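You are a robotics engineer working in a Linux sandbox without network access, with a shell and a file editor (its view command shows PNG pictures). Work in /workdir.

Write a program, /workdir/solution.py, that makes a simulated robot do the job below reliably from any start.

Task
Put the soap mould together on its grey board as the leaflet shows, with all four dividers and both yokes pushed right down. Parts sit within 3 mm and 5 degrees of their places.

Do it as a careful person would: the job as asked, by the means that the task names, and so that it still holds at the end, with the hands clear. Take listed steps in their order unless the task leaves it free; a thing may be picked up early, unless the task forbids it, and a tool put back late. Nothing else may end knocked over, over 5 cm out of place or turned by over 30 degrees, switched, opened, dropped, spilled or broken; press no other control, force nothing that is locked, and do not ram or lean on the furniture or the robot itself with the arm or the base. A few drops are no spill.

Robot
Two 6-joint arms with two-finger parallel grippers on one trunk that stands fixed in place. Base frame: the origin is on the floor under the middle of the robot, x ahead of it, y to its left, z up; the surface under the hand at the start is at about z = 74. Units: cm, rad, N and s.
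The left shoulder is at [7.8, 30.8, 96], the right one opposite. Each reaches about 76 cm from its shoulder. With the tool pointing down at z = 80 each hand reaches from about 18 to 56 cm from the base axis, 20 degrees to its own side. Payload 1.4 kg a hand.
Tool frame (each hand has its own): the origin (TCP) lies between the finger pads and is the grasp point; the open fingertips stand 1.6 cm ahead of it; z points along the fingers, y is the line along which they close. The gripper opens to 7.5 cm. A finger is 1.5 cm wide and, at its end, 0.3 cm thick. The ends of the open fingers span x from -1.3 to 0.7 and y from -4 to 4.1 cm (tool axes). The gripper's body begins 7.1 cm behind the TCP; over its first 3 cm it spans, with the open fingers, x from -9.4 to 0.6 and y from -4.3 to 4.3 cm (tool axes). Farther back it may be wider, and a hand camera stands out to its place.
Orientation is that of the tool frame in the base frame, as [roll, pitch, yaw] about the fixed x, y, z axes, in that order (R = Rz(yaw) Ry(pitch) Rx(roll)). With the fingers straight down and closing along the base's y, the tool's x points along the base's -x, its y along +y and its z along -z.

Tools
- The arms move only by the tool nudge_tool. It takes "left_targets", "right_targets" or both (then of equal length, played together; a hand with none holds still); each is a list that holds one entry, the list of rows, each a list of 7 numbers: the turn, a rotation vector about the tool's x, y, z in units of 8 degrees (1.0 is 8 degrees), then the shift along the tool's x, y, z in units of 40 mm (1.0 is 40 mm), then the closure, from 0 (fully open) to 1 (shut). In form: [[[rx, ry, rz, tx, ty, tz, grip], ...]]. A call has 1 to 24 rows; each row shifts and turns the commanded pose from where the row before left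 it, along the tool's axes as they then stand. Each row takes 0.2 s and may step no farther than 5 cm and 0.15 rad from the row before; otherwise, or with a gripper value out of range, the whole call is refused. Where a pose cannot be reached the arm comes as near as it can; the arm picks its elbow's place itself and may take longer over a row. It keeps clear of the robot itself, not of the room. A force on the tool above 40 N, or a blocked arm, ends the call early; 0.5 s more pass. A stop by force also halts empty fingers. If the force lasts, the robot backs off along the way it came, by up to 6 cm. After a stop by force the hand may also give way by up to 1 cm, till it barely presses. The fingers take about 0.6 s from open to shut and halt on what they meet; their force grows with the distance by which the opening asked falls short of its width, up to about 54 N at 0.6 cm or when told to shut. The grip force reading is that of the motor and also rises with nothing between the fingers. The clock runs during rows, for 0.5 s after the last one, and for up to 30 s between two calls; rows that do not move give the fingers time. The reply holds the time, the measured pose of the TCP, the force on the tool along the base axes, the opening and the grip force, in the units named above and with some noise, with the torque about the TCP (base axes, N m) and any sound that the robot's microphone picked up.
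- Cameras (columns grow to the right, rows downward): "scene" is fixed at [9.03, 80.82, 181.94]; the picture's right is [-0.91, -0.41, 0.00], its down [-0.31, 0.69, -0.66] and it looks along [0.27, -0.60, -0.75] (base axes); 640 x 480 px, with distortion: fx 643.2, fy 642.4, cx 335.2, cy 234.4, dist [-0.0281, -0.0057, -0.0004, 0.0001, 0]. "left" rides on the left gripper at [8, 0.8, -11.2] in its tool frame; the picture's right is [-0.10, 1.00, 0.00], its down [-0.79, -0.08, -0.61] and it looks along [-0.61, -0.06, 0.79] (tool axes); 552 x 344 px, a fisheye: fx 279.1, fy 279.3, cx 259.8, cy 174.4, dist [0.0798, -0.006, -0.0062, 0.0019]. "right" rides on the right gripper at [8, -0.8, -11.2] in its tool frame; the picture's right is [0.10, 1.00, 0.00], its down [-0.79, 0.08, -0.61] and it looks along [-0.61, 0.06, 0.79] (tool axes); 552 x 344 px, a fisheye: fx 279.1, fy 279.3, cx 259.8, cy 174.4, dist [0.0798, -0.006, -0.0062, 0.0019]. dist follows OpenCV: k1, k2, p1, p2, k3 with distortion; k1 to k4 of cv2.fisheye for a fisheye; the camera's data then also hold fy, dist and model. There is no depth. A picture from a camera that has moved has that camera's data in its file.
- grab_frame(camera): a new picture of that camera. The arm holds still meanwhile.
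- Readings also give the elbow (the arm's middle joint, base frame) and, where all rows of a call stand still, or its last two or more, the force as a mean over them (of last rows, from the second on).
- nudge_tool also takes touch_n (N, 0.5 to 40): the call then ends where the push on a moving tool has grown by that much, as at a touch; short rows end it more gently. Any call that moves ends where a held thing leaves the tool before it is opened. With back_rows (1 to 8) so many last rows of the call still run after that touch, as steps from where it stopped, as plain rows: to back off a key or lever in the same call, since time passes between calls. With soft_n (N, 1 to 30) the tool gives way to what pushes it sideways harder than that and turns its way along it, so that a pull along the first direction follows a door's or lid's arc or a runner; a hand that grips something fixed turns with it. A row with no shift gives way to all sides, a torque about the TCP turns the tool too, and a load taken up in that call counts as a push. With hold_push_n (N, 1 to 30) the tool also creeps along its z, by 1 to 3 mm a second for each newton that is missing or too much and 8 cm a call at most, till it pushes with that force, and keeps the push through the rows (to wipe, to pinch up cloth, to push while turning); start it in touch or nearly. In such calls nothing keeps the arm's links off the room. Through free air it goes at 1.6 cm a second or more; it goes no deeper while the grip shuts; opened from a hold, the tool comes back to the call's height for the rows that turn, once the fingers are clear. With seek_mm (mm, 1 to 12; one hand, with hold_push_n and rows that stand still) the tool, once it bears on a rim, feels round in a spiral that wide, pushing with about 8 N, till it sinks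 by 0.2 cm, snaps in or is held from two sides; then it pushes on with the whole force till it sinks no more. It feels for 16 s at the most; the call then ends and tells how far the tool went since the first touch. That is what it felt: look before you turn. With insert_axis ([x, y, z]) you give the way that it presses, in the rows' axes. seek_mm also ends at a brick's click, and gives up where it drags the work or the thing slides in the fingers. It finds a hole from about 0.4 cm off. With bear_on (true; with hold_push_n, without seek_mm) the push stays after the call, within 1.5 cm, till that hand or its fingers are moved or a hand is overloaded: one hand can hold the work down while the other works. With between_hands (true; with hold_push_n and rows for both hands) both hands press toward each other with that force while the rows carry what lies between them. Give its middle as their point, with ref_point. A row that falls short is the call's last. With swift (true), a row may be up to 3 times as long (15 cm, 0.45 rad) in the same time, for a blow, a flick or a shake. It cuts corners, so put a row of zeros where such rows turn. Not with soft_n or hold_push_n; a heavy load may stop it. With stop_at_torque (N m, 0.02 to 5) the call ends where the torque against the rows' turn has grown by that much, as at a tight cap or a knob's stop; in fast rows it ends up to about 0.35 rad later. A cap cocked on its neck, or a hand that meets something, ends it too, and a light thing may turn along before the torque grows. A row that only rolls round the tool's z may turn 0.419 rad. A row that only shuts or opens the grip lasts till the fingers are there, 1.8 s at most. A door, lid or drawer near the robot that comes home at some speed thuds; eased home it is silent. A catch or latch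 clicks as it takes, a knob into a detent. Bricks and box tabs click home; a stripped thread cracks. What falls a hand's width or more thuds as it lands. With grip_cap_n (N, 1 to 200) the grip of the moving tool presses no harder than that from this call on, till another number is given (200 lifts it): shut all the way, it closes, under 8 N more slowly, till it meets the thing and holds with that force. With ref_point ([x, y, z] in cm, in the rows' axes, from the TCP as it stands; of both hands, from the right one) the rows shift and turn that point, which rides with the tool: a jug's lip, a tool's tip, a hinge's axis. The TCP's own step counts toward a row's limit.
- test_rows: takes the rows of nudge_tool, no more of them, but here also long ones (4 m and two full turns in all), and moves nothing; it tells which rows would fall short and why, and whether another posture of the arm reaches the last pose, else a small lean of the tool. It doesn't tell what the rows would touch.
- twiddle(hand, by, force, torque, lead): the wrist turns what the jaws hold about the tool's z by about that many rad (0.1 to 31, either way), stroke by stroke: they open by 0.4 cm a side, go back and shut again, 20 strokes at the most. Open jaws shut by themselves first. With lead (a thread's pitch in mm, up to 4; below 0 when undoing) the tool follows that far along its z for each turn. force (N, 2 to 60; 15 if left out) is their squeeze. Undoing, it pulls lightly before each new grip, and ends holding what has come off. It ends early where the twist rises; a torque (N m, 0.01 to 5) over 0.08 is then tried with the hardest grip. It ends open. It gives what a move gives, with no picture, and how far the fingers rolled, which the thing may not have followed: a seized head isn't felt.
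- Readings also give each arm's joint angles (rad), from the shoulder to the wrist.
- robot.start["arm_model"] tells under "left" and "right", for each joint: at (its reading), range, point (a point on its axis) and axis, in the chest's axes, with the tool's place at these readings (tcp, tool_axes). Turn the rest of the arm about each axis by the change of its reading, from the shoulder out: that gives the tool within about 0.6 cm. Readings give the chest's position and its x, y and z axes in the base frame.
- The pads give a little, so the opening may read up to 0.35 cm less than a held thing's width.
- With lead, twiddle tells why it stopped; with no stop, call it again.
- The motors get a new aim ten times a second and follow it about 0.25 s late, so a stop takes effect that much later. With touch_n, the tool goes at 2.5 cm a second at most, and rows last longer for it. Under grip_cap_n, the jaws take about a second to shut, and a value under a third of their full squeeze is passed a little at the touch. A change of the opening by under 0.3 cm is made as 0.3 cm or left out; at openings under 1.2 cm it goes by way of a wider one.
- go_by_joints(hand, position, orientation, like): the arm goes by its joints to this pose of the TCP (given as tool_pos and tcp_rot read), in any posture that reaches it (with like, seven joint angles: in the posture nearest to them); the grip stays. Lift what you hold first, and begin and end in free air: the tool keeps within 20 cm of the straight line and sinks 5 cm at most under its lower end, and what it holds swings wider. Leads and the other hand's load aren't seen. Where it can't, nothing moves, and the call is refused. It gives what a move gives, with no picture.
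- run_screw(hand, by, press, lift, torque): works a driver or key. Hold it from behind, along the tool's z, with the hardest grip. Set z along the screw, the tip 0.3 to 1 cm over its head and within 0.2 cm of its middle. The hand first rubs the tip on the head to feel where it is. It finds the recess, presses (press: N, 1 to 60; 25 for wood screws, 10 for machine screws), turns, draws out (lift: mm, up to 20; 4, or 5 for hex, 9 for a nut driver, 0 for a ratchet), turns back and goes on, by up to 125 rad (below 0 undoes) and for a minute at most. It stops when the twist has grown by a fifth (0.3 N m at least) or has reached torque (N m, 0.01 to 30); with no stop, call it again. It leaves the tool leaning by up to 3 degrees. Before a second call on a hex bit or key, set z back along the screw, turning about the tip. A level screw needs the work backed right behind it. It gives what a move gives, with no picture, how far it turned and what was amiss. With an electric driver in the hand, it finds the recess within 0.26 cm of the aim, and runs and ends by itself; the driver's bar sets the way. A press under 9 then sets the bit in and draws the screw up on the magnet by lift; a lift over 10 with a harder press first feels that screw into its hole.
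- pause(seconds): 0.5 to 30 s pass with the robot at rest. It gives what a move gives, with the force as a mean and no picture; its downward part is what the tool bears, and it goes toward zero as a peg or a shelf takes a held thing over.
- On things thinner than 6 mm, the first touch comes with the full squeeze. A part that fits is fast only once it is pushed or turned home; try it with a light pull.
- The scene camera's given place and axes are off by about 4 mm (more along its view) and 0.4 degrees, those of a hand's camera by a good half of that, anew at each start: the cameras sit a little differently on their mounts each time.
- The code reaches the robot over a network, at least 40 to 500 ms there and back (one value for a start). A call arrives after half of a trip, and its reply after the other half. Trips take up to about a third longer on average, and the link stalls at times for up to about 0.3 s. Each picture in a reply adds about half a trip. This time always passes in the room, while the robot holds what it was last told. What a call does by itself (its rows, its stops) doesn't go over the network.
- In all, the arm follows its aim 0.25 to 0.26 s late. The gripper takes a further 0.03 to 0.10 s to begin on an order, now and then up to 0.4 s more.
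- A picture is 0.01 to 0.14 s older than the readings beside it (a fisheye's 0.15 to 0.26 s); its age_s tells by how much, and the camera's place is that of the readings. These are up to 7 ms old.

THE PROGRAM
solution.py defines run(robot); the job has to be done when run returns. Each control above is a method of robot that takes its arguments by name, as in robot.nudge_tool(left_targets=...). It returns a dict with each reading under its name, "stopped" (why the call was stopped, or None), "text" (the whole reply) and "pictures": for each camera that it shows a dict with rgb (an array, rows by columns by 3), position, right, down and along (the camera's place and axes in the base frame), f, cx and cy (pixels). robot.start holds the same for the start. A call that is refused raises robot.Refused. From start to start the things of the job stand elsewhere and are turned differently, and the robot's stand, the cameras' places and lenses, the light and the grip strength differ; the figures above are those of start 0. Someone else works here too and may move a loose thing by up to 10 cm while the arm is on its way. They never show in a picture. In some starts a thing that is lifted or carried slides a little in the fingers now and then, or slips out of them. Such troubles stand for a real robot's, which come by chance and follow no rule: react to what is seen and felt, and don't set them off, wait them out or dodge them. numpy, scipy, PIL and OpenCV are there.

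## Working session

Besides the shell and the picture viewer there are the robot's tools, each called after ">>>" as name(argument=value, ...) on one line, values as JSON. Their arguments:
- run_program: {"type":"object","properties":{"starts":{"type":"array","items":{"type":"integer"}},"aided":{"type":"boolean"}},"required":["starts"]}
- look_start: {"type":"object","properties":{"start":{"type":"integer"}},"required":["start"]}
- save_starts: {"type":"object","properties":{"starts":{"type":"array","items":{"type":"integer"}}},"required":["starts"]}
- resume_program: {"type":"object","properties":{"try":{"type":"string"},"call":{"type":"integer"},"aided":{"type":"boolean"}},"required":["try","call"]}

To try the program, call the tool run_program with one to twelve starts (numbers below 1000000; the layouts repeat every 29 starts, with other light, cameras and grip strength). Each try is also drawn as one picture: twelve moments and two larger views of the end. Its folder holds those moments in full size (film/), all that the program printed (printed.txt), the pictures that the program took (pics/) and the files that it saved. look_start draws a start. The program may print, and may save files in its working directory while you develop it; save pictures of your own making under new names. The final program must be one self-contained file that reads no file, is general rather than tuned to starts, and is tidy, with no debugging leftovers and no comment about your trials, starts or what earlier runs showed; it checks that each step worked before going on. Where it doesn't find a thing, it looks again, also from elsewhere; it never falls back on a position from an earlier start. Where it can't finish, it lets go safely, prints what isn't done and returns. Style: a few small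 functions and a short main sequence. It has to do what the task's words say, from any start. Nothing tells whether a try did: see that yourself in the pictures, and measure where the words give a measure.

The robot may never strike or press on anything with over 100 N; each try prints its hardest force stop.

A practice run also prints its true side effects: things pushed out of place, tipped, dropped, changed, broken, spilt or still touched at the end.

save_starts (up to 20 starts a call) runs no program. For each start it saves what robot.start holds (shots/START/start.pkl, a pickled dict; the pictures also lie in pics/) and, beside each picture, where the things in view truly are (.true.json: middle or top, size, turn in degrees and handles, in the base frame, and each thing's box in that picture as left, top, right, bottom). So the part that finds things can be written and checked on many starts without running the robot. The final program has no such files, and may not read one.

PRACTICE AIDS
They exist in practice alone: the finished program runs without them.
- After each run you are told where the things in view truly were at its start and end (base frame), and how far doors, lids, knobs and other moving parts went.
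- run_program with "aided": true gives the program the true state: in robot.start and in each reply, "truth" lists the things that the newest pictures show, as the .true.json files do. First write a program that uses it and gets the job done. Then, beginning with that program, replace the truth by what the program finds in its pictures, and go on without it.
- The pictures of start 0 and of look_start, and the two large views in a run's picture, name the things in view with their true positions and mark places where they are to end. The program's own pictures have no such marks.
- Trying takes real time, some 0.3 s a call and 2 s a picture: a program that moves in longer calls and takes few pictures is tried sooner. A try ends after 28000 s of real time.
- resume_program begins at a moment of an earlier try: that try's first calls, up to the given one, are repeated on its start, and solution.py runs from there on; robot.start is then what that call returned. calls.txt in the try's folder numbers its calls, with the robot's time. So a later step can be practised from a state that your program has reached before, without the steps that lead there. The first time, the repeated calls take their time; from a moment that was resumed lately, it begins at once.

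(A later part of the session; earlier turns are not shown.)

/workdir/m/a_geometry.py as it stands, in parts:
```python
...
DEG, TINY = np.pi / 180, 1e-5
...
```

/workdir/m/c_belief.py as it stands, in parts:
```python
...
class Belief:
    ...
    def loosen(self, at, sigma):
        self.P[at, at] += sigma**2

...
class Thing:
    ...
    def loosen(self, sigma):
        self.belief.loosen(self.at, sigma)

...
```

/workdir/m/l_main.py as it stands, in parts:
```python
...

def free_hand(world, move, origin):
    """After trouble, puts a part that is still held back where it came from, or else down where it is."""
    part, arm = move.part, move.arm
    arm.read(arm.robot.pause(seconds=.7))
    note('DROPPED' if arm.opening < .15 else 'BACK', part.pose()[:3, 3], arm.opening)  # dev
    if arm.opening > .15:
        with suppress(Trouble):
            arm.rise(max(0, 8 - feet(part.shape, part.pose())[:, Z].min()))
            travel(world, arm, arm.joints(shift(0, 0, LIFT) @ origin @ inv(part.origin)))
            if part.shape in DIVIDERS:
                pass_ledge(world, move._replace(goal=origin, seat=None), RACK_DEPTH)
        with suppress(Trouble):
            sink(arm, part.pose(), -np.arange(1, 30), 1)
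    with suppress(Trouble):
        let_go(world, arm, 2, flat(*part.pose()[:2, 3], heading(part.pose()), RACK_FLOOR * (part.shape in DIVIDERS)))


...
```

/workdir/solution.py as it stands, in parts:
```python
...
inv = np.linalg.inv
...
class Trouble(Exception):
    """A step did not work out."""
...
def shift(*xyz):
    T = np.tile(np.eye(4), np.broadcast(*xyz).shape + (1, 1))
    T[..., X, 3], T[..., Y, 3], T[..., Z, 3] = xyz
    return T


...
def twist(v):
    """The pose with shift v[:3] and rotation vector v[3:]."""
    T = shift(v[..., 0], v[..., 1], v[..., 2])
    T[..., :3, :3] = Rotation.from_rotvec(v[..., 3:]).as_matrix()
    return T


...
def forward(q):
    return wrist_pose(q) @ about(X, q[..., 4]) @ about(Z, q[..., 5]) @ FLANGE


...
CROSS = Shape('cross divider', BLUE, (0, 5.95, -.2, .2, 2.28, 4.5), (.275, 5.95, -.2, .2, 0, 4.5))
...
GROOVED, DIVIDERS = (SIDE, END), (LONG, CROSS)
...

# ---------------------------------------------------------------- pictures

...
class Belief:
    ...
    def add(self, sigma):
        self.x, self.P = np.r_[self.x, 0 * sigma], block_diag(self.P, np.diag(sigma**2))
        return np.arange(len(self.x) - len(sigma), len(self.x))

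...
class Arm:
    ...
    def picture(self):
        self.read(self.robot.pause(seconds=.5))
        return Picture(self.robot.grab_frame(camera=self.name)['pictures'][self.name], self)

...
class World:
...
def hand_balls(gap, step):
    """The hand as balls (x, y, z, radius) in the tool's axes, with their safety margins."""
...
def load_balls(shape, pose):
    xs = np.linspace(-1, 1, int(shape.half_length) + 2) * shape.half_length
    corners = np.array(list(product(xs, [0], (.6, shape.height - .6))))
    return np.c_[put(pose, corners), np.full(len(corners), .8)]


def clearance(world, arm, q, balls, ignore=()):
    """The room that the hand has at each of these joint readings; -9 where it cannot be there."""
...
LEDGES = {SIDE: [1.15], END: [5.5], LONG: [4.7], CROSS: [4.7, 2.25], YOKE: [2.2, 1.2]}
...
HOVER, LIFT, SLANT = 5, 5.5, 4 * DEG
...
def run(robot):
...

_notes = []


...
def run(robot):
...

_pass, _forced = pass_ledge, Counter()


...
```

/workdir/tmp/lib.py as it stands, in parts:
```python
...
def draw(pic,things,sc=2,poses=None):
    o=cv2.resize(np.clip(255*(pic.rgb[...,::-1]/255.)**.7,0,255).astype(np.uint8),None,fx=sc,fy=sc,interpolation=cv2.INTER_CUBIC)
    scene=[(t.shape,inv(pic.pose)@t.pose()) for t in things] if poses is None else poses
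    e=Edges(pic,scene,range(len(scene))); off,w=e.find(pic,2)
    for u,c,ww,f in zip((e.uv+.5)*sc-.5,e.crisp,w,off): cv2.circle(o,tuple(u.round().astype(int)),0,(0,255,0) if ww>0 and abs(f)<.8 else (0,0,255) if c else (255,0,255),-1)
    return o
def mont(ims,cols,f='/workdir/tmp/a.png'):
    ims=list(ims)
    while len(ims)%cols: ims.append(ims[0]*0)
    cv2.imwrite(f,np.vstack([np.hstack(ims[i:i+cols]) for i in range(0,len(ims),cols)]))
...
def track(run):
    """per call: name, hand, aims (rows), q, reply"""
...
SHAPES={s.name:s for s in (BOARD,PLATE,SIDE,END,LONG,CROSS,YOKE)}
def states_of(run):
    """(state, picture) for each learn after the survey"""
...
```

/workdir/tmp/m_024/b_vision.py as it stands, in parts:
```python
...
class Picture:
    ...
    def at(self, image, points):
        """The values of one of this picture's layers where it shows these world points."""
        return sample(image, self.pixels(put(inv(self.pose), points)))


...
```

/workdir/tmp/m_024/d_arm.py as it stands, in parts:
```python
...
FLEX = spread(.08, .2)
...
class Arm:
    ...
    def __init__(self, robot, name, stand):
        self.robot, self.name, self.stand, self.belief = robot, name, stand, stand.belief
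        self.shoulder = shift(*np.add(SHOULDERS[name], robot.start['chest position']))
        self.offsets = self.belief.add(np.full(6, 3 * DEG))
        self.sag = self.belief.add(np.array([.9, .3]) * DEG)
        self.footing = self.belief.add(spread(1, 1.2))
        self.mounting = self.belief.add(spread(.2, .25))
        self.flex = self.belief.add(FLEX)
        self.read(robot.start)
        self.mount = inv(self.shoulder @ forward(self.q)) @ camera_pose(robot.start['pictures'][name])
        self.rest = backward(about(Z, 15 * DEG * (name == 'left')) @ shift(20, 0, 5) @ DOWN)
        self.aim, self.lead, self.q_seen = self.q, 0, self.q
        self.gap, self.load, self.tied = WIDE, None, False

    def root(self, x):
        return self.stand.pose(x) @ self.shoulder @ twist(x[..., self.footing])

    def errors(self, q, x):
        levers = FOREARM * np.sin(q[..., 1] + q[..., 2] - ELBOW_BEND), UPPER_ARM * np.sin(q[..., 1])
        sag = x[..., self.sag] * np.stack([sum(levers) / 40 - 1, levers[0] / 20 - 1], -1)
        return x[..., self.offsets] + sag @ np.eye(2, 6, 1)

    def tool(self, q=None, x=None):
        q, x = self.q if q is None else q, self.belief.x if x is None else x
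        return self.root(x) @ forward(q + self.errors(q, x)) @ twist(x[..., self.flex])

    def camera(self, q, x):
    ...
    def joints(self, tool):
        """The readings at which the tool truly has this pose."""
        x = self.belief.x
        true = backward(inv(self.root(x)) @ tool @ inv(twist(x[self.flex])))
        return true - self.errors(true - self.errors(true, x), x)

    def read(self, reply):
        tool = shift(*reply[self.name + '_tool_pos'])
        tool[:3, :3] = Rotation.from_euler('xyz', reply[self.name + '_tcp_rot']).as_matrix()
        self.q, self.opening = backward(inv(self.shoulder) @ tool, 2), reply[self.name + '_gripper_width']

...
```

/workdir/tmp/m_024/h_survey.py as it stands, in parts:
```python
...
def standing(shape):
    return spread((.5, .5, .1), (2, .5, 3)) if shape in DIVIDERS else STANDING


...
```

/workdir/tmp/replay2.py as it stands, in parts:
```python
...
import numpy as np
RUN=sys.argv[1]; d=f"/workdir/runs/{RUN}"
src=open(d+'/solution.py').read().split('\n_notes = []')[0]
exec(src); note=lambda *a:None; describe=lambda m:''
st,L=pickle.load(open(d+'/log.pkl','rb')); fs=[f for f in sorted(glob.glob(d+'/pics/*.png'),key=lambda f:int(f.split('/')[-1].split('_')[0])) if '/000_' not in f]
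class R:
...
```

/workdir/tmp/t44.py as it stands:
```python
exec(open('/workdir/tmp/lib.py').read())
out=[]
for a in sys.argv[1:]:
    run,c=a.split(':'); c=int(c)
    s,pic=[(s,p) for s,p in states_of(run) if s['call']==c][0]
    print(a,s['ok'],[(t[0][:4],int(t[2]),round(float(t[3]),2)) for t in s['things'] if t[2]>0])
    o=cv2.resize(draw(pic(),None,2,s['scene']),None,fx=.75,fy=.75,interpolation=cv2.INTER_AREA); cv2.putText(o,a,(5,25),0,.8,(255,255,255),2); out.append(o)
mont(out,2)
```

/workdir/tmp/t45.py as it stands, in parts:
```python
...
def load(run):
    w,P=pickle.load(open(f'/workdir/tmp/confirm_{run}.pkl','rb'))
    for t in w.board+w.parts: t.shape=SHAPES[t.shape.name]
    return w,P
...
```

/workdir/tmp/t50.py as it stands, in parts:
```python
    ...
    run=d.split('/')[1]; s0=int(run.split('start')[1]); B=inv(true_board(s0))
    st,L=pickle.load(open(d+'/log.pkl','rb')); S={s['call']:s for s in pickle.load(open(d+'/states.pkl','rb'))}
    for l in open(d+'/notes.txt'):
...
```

```bash
cd /workdir; python3 - <<'E'
exec(open('/workdir/tmp/lib.py').read())
T=track('025_start138')
for i,n,h,aims,q,r in T:
    if 166<=i<=170 or 178<=i<=183 or 543<=i<=547:
        print(i,n,h,len(aims),'q',(q/DEG).round(0),'aim',(aims[-1]/DEG).round(0),'F',r[h+'_ft_force'],r[h+'_tool_pos'],r['stopped'])
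        if i==168: print((aims/DEG).round(0))
E
python3 tmp/t44.py 025_start138:165 025_start138:191 025_start101:443 025_start122:406 025_start127:307 025_start101:393
```

```text
166 pause right 3 q [-14.  33.  98.  43. -19.  13.] aim [-14.  32.  97.  44. -18.  13.] F [-0.3, -0.2, -2.4] [40.73, -45.17, 83.68] None
167 nudge_tool right 11 q [-14.  29.  92.  53. -19.  13.] aim [-14.  28.  91.  53. -18.  13.] F [0.2, 0.2, -2.3] [40.73, -45.21, 88.58] None
168 nudge_tool right 25 q [-22.  25.  99.  54.   1.  20.] aim [-22.  37.  91.  49.   2.  19.] F [1.1, 0.4, -0.6] [36.61, -43.67, 87.03] stopped in row 23 (right hand): the arm was blocked; the commanded pose is now the measured one
[[-14.  28.  91.  53. -18.  13.]
 [-14.  28.  92.  52. -18.  13.]
 [-14.  23.  98.  50. -18.  13.]
 [-14.  19. 105.  49. -18.  13.]
 [-14.  15. 111.  47. -18.  13.]
 [-14.  15. 111.  48. -18.  14.]
 [-16.  10. 113.  51. -15.  15.]
 [-17.   6. 115.  54. -12.  16.]
 [-18.   1. 117.  56.  -9.  16.]
 [-19.  -3. 119.  59.  -7.  17.]
 [-20.  -7. 122.  62.  -4.  18.]
 [-21. -12. 124.  65.  -1.  19.]
 [-22. -16. 126.  68.   2.  20.]
 [-22. -14. 125.  66.   2.  19.]
 [-22. -10. 122.  65.   2.  19.]
 [-22.  -5. 119.  63.   2.  19.]
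 [-22.  -0. 116.  62.   2.  19.]
 [-22.   4. 112.  60.   2.  19.]
 [-22.   9. 109.  59.   2.  19.]
 [-22.  14. 106.  57.   2.  19.]
 [-22.  19. 103.  55.   2.  19.]
 [-22.  23. 100.  54.   2.  19.]
 [-22.  28.  97.  52.   2.  19.]
 [-22.  33.  94.  51.   2.  19.]
 [-22.  37.  91.  49.   2.  19.]]
169 go_by_joints right 2 q [-22.  25.  99.  54.   1.  20.] aim [-22.  25.  99.  54.   1.  20.] F [0.2, 0.0, -0.2] [36.63, -43.64, 87.02] None
170 nudge_tool right 6 q [-22.  26. 100.  52.   1.  20.] aim [-22.  27. 101.  51.   1.  20.] F [0.7, -0.2, 1.0] [36.43, -43.61, 85.85] None
178 nudge_tool right 5 q [-22.  35. 108.  36.   1.  19.] aim [-22.  35. 108.  35.   1.  19.] F [0.8, 0.4, 0.7] [36.36, -43.49, 77.75] None
179 nudge_tool right 5 q [-22.  35. 109.  34.   1.  20.] aim [-22.  37. 109.  34.   2.  20.] F [-1.3, 0.6, 1.5] [36.26, -43.58, 77.03] None
180 nudge_tool right 6 q [-22.  36. 108.  34.   1.  19.] aim [-22.  38. 108.  32.   1.  19.] F [-6.1, 1.1, 9.0] [36.55, -43.52, 76.9] None
181 nudge_tool right 10 q [-22.  36. 108.  34.   1.  19.] aim [-22.  40. 109.  30.   2.  20.] F [-0.7, 0.5, 14.8] [36.48, -43.61, 76.88] None
182 nudge_tool right 3 q [-22.  38. 108.  34.   1.  19.] aim [-22.  36. 108.  34.   1.  20.] F [-0.1, 1.0, -1.4] [36.03, -43.39, 75.81] stopped in row 2 (right hand): the arm was blocked; the commanded pose is now the measured one
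183 go_by_joints right 2 q [-22.  38. 108.  34.   1.  19.] aim [-22.  38. 108.  34.   1.  19.] F [0.3, -0.9, 0.7] [36.04, -43.39, 75.8] None
544 nudge_tool right 6 q [-8. 40. 98. 38.  1.  8.] aim [-8. 42. 97. 38.  1.  8.] F [-4.0, 0.3, 5.6] [42.6, -35.82, 77.65] None
545 nudge_tool right 8 q [-8. 40. 98. 37.  1.  8.] aim [-8. 43. 98. 36.  1.  8.] F [-3.4, -0.2, 10.7] [42.63, -35.79, 77.61] None
546 nudge_tool right 3 q [-8. 41. 98. 37.  1.  8.] aim [-8. 41. 97. 39.  1.  8.] F [2.6, -0.9, 0.0] [42.65, -35.83, 77.31] stopped in row 2 (right hand): the force on the tool passed its limit at 40 N (the readings are from after the stop); the commanded pose is now the measured one
547 go_by_joints right 2 q [-8. 41. 98. 37.  1.  8.] aim [-8. 41. 98. 37.  1.  8.] F [-0.1, 0.1, 0.1] [42.65, -35.85, 77.3] None
025_start138:165 True [('boar', 78, 0.92), ('side', 18, 0.94), ('end', 62, 0.29), ('long', 283, 0.7), ('cros', 136, 0.74), ('cros', 195, 0.78), ('cros', 176, 0.73)]
025_start138:191 True [('boar', 120, 0.94), ('plat', 72, 0.68), ('side', 201, 0.98), ('end', 159, 0.96), ('end', 44, 0.86), ('long', 180, 0.86), ('cros', 23, 0.87), ('cros', 106, 0.58), ('cros', 73, 0.7)]
025_start101:443 True [('boar', 154, 0.82), ('plat', 1, 0.0), ('side', 15, 0.93), ('side', 181, 0.96), ('end', 94, 0.51), ('long', 2, 1.0), ('cros', 15, 0.87), ('cros', 115, 0.74), ('cros', 90, 0.33)]
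025_start122:406 True [('boar', 178, 0.89), ('side', 144, 0.98), ('end', 64, 0.47), ('cros', 186, 0.8), ('cros', 167, 0.31), ('cros', 124, 0.73)]
025_start127:307 True [('boar', 156, 0.84), ('plat', 19, 0.95), ('side', 20, 0.85), ('end', 103, 0.52), ('long', 5, 1.0), ('cros', 123, 0.76), ('cros', 88, 0.7), ('cros', 136, 0.12), ('side', 178, 0.91)]
025_start101:393 True [('boar', 131, 0.86), ('plat', 14, 1.0), ('side', 12, 0.92), ('side', 182, 0.87), ('end', 99, 0.52), ('long', 1, 1.0), ('cros', 149, 0.79), ('cros', 121, 0.76), ('cros', 138, 0.39)]
```

View /workdir/tmp/a.png

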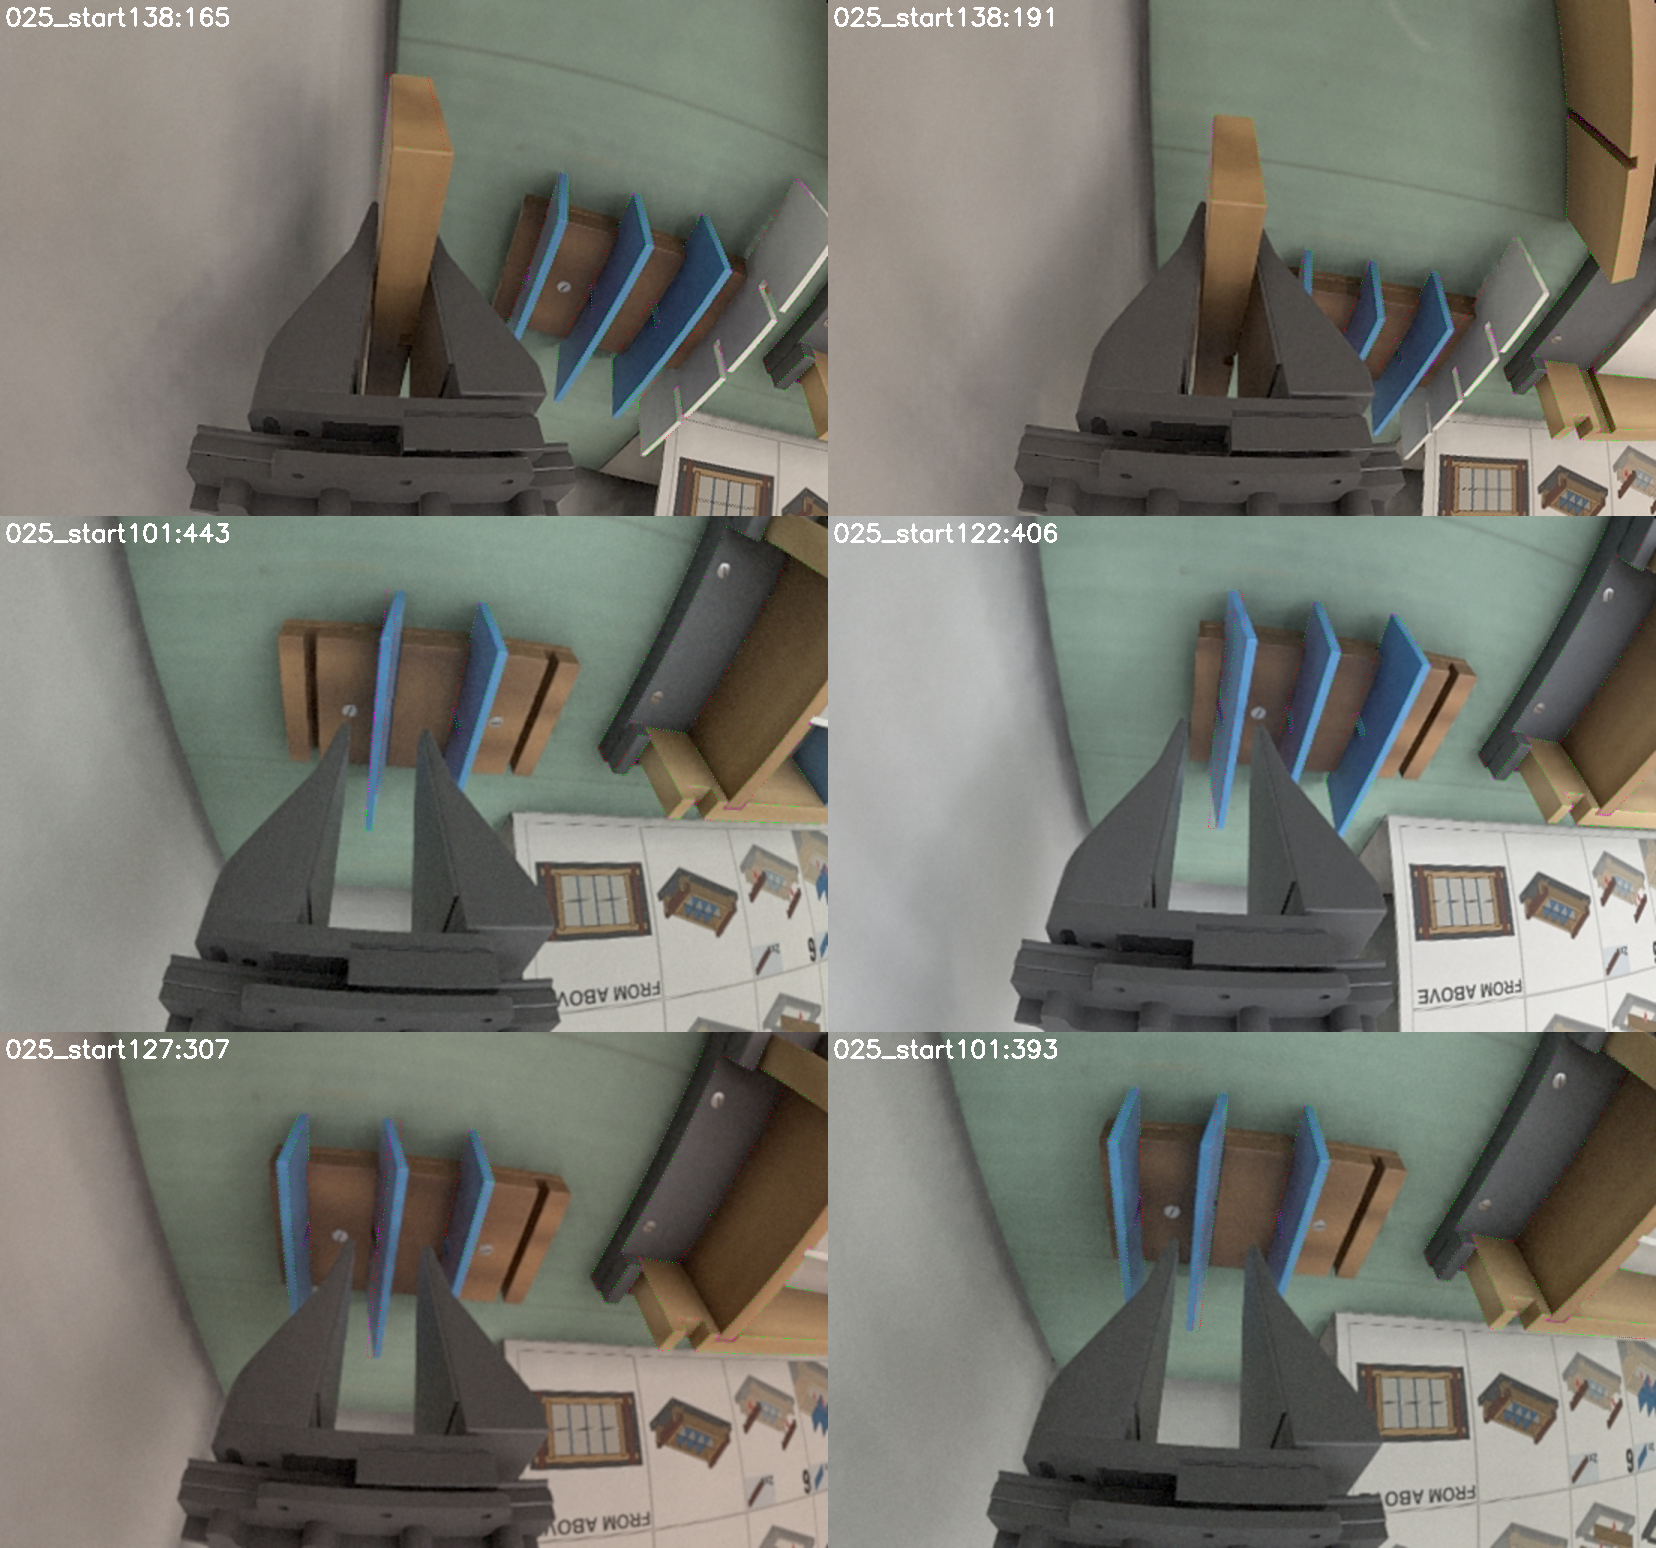

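```bash
cd /workdir; cat > tmp/replay3.py <<'E'
"""replay3.py RUN call... : snapshots (world, picture) just before the first learn on these calls"""
import sys,glob,pickle,cv2,os,copy
import numpy as np
RUN=sys.argv[1]; d=f"/workdir/runs/{RUN}"; want=set(map(int,sys.argv[2:]))
src=open(d+'/solution.py').read(); tail=src.split('\n_pass, _forced')
exec(src.split('\n_notes = []')[0]); note=lambda *a:None; describe=lambda m:''
if len(tail)>1: exec('_pass, _forced'+tail[1])
st,L=pickle.load(open(d+'/log.pkl','rb')); fs=[f for f in sorted(glob.glob(d+'/pics/*.png'),key=lambda f:int(f.split('/')[-1].split('_')[0])) if '/000_' not in f]
class R:
    start=st; i=0; k=0; Refused=KeyError
    def __getattr__(s,name):
        if name.startswith('__'): raise AttributeError(name)
        def call(**kw):
            while name!='grab_frame' and L[R.i][0] not in (name,'grab_frame'): R.i+=1
            if name!='grab_frame' and L[R.i][0]=='grab_frame': return L[R.i-1][2]
            n,k,r=L[R.i]; R.i+=1; assert n==name,(R.i,n,name)
            if n=='grab_frame':
                r['pictures'][k['camera']]['rgb']=cv2.imread(fs[R.k])[...,::-1].copy(); R.k+=1
            return r
        return call
_learn=World.learn
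def learn(world,picture,*a,**k):
    if R.i in want:
        want.remove(R.i); rs=[x.robot for x in world.arms]; f=world.field; world.field=None; fl=[p.failures for p in world.parts]
        for x in world.arms: x.robot=None
        for p in world.parts: p.failures=[]
        pickle.dump((world,picture),open(f'/workdir/tmp/snap_{RUN}_{R.i}.pkl','wb')); print('snap',RUN,R.i)
        for p,x in zip(world.parts,fl): p.failures=x
        for x,r in zip(world.arms,rs): x.robot=r
        world.field=f
        if not want: sys.exit()
    return _learn(world,picture,*a,**k)
World.learn=learn
try: run(R())
except Exception as e: print('ERR',RUN,repr(e))
E
( (python3 tmp/replay3.py 025_start138 162 165; python3 tmp/replay3.py 025_start101 393 443) & (python3 tmp/replay3.py 025_start127 307; python3 tmp/replay3.py 025_start122 406); wait); grep -c "GONE cross" runs/02[2-4]_start*/notes.txt | grep -v ":0"; grep -h "  seen" runs/02[2-5]_start*/notes.txt | awk '{print $4}' | sort -n | head -30 | tr '\n' ' '
```

```text
Trying again: forced side.
Trying again: the side has slid too far in the fingers.
Trying again: the side is not where it was.
Trying again: the side is not where it was.
ERR 025_start138 KeyError('left')
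Trying again: forced side.
Trying again: forced end.
Trying again: forced long divider.
snap 025_start127 307
Trying again: forced side.
Trying again: forced end.
Trying again: forced long divider.
Trying again: forced cross divider.
snap 025_start122 406
Trying again: forced side.
Trying again: forced end.
Trying again: forced long divider.
snap 025_start101 393
Trying again: forced cross divider.
snap 025_start101 443
runs/024_start135/notes.txt:1
0.54 0.57 0.58 0.59 0.6 0.6 0.64 0.67 0.67 0.7 0.73 0.74 0.75 0.76 0.76 0.77 0.77 0.77 0.78 0.78 0.79 0.8 0.8 0.8 0.8 0.81 0.82 0.82 0.82 0.82 
```

```bash
cd /workdir; cat > tmp/t55.py <<'E'
exec(open('/workdir/tmp/lib.py').read())
def note(*a): pass
for f in sorted(glob.glob('tmp/snap_*.pkl')):
    w,pic=pickle.load(open(f,'rb'))
    for t in w.board+w.parts: t.shape=SHAPES[t.shape.name]
    w.learn(pic,20); part=min([p for p in w.parts if p.shown>50 and p.seat is None],key=lambda p:p.match); print(f,part.shape.name,round(part.match,2),end=' ')
    part.loosen(standing(part.shape)/2); known=w.belief.x
    for dy in -.3,-.15,0,.15,.3:
      for reach in 3,6:
        w.belief.x=known.copy(); w.belief.x[part.at[1]]+=dy; w.learn(pic,reach,0); print('%.2f'%part.match,end=' ')
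      print('|',end=' ')
    print()
s,p=[(s,p) for s,p in states_of('025_start138') if s['call']==165][-1]; pic=p(); o=draw(pic,None,6,s['scene'])[200:1300,1300:2000]
s,p=[(s,p) for s,p in states_of('025_start138') if s['call']==194][-1]; pic=p(); o2=draw(pic,None,6,s['scene'])[200:1300,1300:2000]
mont([o,o2],2)
E
python3 tmp/t55.py
```

```text
tmp/snap_025_start101_393.pkl cross divider 0.4 0.61 0.63 | 0.22 0.41 | 0.39 0.39 | 0.39 0.39 | 0.01 0.38 | 
tmp/snap_025_start101_443.pkl cross divider 0.44 0.49 0.49 | 0.12 0.41 | 0.44 0.47 | 0.42 0.42 | 0.03 0.41 | 
tmp/snap_025_start122_406.pkl cross divider 0.31 0.15 0.21 | 0.21 0.31 | 0.29 0.29 | 0.12 0.13 | 0.56 0.55 | 
tmp/snap_025_start127_307.pkl cross divider 0.33 0.12 0.12 | 0.49 0.58 | 0.59 0.59 | 0.57 0.59 | 0.07 0.60 | 
```

View /workdir/tmp/a.png

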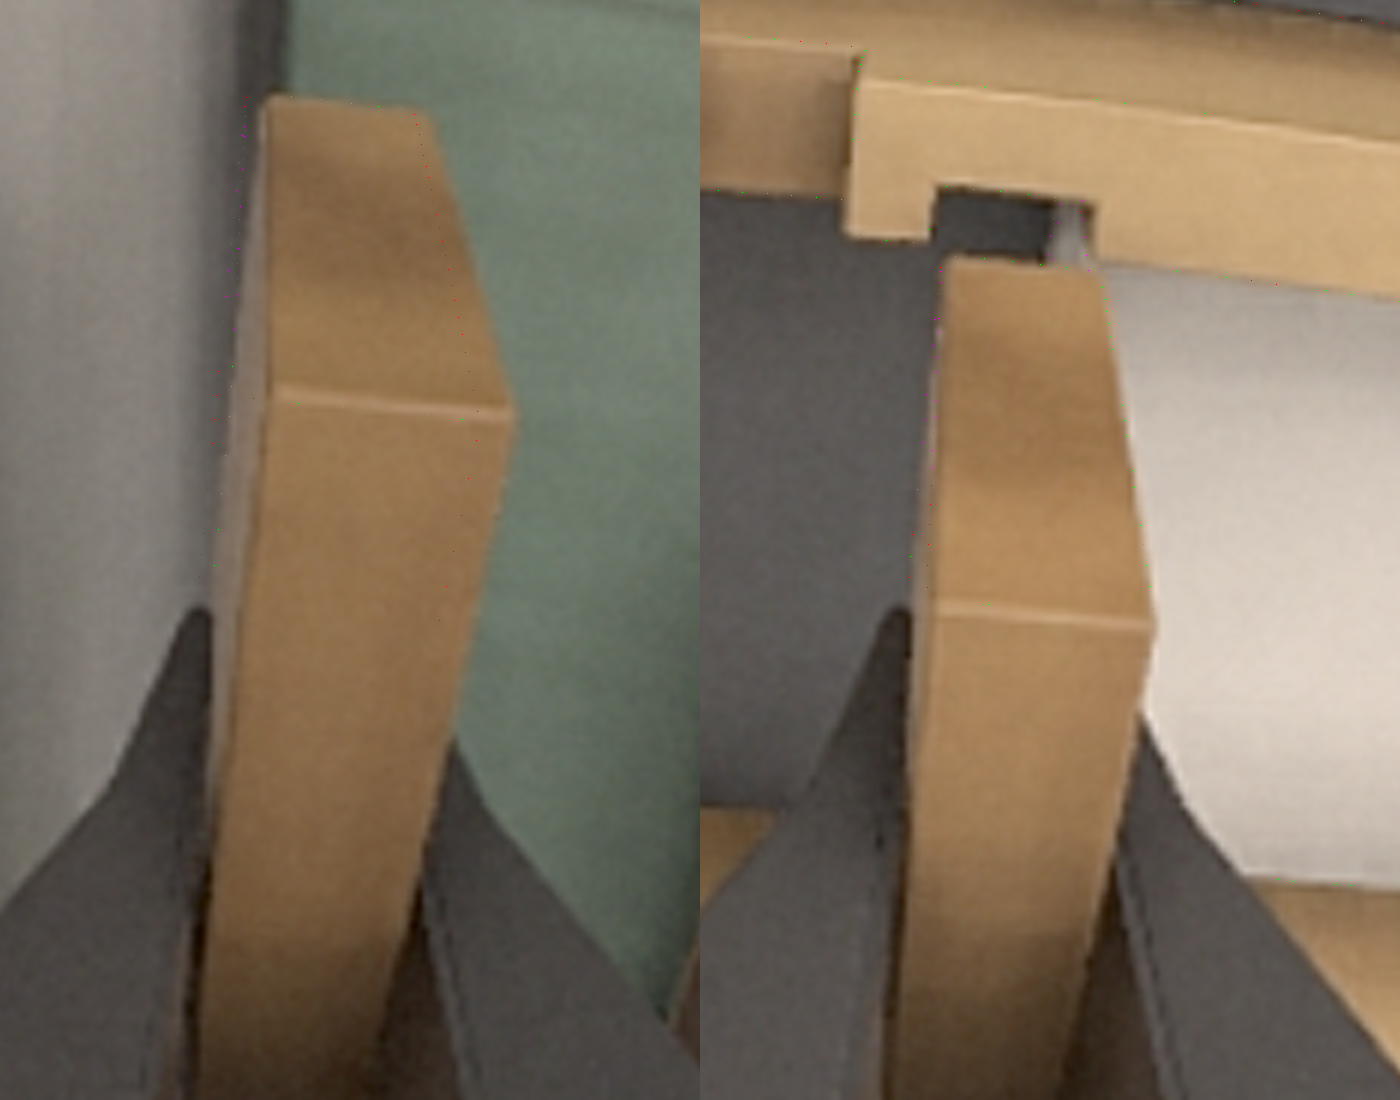

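```bash
cd /workdir; cat > tmp/t56.py <<'E'
exec(open('/workdir/tmp/lib.py').read())
import re
for d in sorted(glob.glob('runs/02[45]_start*')):
    S=pickle.load(open(d+'/states.pkl','rb')); o=d[5:]+' '
    for k,name in enumerate(('right','left')):
        at=6+k*26+14+np.arange(6); first=[s for s in S if s['arm']==name and any(t[4] for t in s['things'])]
        if not first: continue
        i=[j for j,s in enumerate(S) if s is first[0]][0]
        o+='| %s sd %.2f/%.2f before %.2f after1 %.2f end %.2f m %.2f '%(name[0],S[i-1]['sd'][at[0]],S[i-1]['sd'][at[4]]/DEG,S[i-1]['x'][at[0]],first[2]['x'][at[0]],S[-1]['x'][at[0]],[t[3] for t in first[0]['things'] if t[4]][0])
    ys=[float(m.split()[1]) for m in re.findall(r'load .*?\[(.*?)\]',open(d+'/notes.txt').read())]
    print(o,'own y',np.percentile(ys,[0,50,100]))
E
python3 tmp/t56.py
```

```text
024_start116 | r sd 0.09/0.17 before -0.02 after1 -0.02 end -0.06 m 0.60 | l sd 0.09/0.18 before -0.03 after1 -0.05 end -0.03 m 0.96  own y [-0.01  0.    0.02]
024_start117 | r sd 0.09/0.18 before 0.16 after1 0.03 end -0.03 m 0.79 | l sd 0.09/0.18 before 0.03 after1 0.01 end 0.02 m 0.93  own y [-0.01 -0.    0.04]
024_start121 | r sd 0.08/0.17 before 0.03 after1 0.01 end -0.04 m 1.00 | l sd 0.09/0.18 before -0.10 after1 -0.09 end -0.08 m 0.94  own y [-0.02  0.    0.02]
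024_start124 | r sd 0.08/0.17 before 0.01 after1 -0.07 end -0.14 m 0.89 | l sd 0.09/0.18 before -0.13 after1 -0.18 end -0.17 m 0.88  own y [-0.03  0.01  0.04]
024_start126 | r sd 0.09/0.18 before 0.48 after1 0.49 end 0.28 m 0.12 | l sd 0.09/0.18 before -0.20 after1 -0.20 end -0.17 m 0.93  own y [-0.02  0.01  0.07]
024_start128 | r sd 0.09/0.18 before 0.09 after1 -0.05 end -0.12 m 0.84 | l sd 0.09/0.18 before 0.05 after1 0.03 end 0.06 m 0.65  own y [-0.03  0.01  0.05]
024_start129 | r sd 0.08/0.17 before 0.14 after1 0.12 end 0.12 m 0.59 | l sd 0.09/0.18 before 0.09 after1 0.06 end 0.08 m 0.97  own y [-0.02  0.    0.04]
024_start132 | r sd 0.08/0.17 before -0.06 after1 -0.09 end -0.16 m 0.98 | l sd 0.09/0.17 before -0.12 after1 -0.07 end -0.04 m 0.88  own y [-0.01  0.01  0.04]
024_start135 | r sd 0.09/0.18 before 0.34 after1 0.32 end 0.26 m 0.78 | l sd 0.09/0.18 before -0.13 after1 -0.15 end -0.18 m 0.81  own y [-0.01  0.    0.02]
024_start138 | r sd 0.08/0.18 before -0.04 after1 -0.16 end -0.24 m 0.81 | l sd 0.09/0.18 before -0.23 after1 -0.25 end -0.20 m 0.87  own y [-0.01  0.01  0.09]
024_start141 | r sd 0.09/0.18 before 0.27 after1 0.19 end 0.16 m 0.97 | l sd 0.09/0.18 before 0.11 after1 0.10 end 0.15 m 0.91  own y [-0.03  0.    0.04]
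024_start143 | r sd 0.07/0.17 before 0.30 after1 0.23 end 0.15 m 0.97 | l sd 0.09/0.18 before 0.25 after1 0.24 end 0.25 m 0.80  own y [-0.02  0.01  0.07]
025_start100 | r sd 0.08/0.17 before 0.27 after1 0.25 end 0.15 m 0.76 | l sd 0.09/0.18 before -0.09 after1 -0.14 end -0.10 m 0.77  own y [-0.03  0.01  0.03]
025_start101 | r sd 0.08/0.18 before 0.32 after1 0.21 end 0.13 m 0.97 | l sd 0.09/0.19 before 0.09 after1 0.15 end 0.22 m 0.90  own y [-0.04  0.01  0.05]
025_start122 | r sd 0.07/0.16 before -0.15 after1 -0.09 end -0.16 m 0.64  own y [-0.02  0.01  0.04]
025_start127 | r sd 0.08/0.17 before 0.22 after1 0.19 end 0.15 m 0.86 | l sd 0.08/0.19 before -0.01 after1 -0.03 end 0.00 m 0.73  own y [-0.03 -0.01  0.03]
025_start132 | r sd 0.08/0.17 before -0.05 after1 -0.08 end -0.18 m 0.79 | l sd 0.09/0.17 before -0.10 after1 -0.05 end -0.01 m 0.88  own y [-0.02  0.01  0.06]
025_start135 | r sd 0.09/0.18 before 0.37 after1 0.34 end 0.25 m 0.72 | l sd 0.09/0.18 before -0.16 after1 -0.16 end -0.11 m 0.80  own y [-0.03  0.    0.02]
025_start138 | r sd 0.08/0.18 before -0.04 after1 -0.08 end -0.24 m 0.28 | l sd 0.09/0.18 before -0.21 after1 -0.26 end -0.20 m 0.88  own y [-0.02  0.02  0.09]
025_start89 | r sd 0.08/0.17 before 0.09 after1 0.04 end -0.06 m 1.00 | l sd 0.09/0.18 before 0.01 after1 0.05 end 0.09 m 0.79  own y [-0.02  0.01  0.04]
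```

```bash
cd /workdir; python3 - <<'E'
def sub(p,a,b):
    s=open(p).read(); assert a in s,(p,a); open(p,'w').write(s.replace(a,b,1))
sub('m/d_arm.py','''        self.flex = self.belief.add(FLEX)
''','''        self.flex = self.belief.add(FLEX)
        self.skew = self.belief.add(np.array([.15]))
''')
sub('m/d_arm.py','''    def tool(self, q=None, x=None):
        q, x = self.q if q is None else q, self.belief.x if x is None else x
        return self.root(x) @ forward(q + self.errors(q, x)) @ twist(x[..., self.flex])
''','''    def give(self, x):
        return twist(x[..., self.flex] + x[..., self.skew] * np.eye(6)[Y])

    def tool(self, q=None, x=None):
        q, x = self.q if q is None else q, self.belief.x if x is None else x
        return self.root(x) @ forward(q + self.errors(q, x)) @ self.give(x)
''')
sub('m/d_arm.py','inv(twist(x[self.flex]))','inv(self.give(x))')
sub('m/l_main.py','''def free_hand(''','''def resting_place(world, arm, origin):
    """Where the load came from, or a little aside if the hand needs more room to stand it upright."""
    part = arm.load
    poses = origin @ shift(0, np.array([0] if part.shape in DIVIDERS else [0, 3, -3, 6, -6]), 0)
    balls = np.vstack([hand_balls(2 * part.shape.half_width + 2, .75), load_balls(part.shape, part.origin)])
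    room = clearance(world, arm, arm.joints(shift(0, 0, 1.5) @ poses @ inv(part.origin)), balls)
    return poses[np.minimum(room, .3).argmax()]


def free_hand(''')
sub('m/l_main.py','shift(0, 0, LIFT) @ origin @ inv','shift(0, 0, LIFT) @ resting_place(world, arm, origin) @ inv')
sub('m/l_main.py','-np.arange(1, 30), 1)','-np.arange(.6, 30, .6), .45)')
E
./build.sh; cat >> solution.py <<'E'


_pass, _forced = pass_ledge, Counter()


def pass_ledge(world, move, ledge):
    sh = move.part.shape
    if move.seat is not None and ledge == LEDGES[sh][0] and (move.tip or sh is CROSS):
        _forced[sh] += 1
        if _forced[sh] == (3 if sh is CROSS else 1):
            raise Trouble('forced ' + sh.name)
    _pass(world, move, ledge)
E
```

```text
1528 solution.py
```

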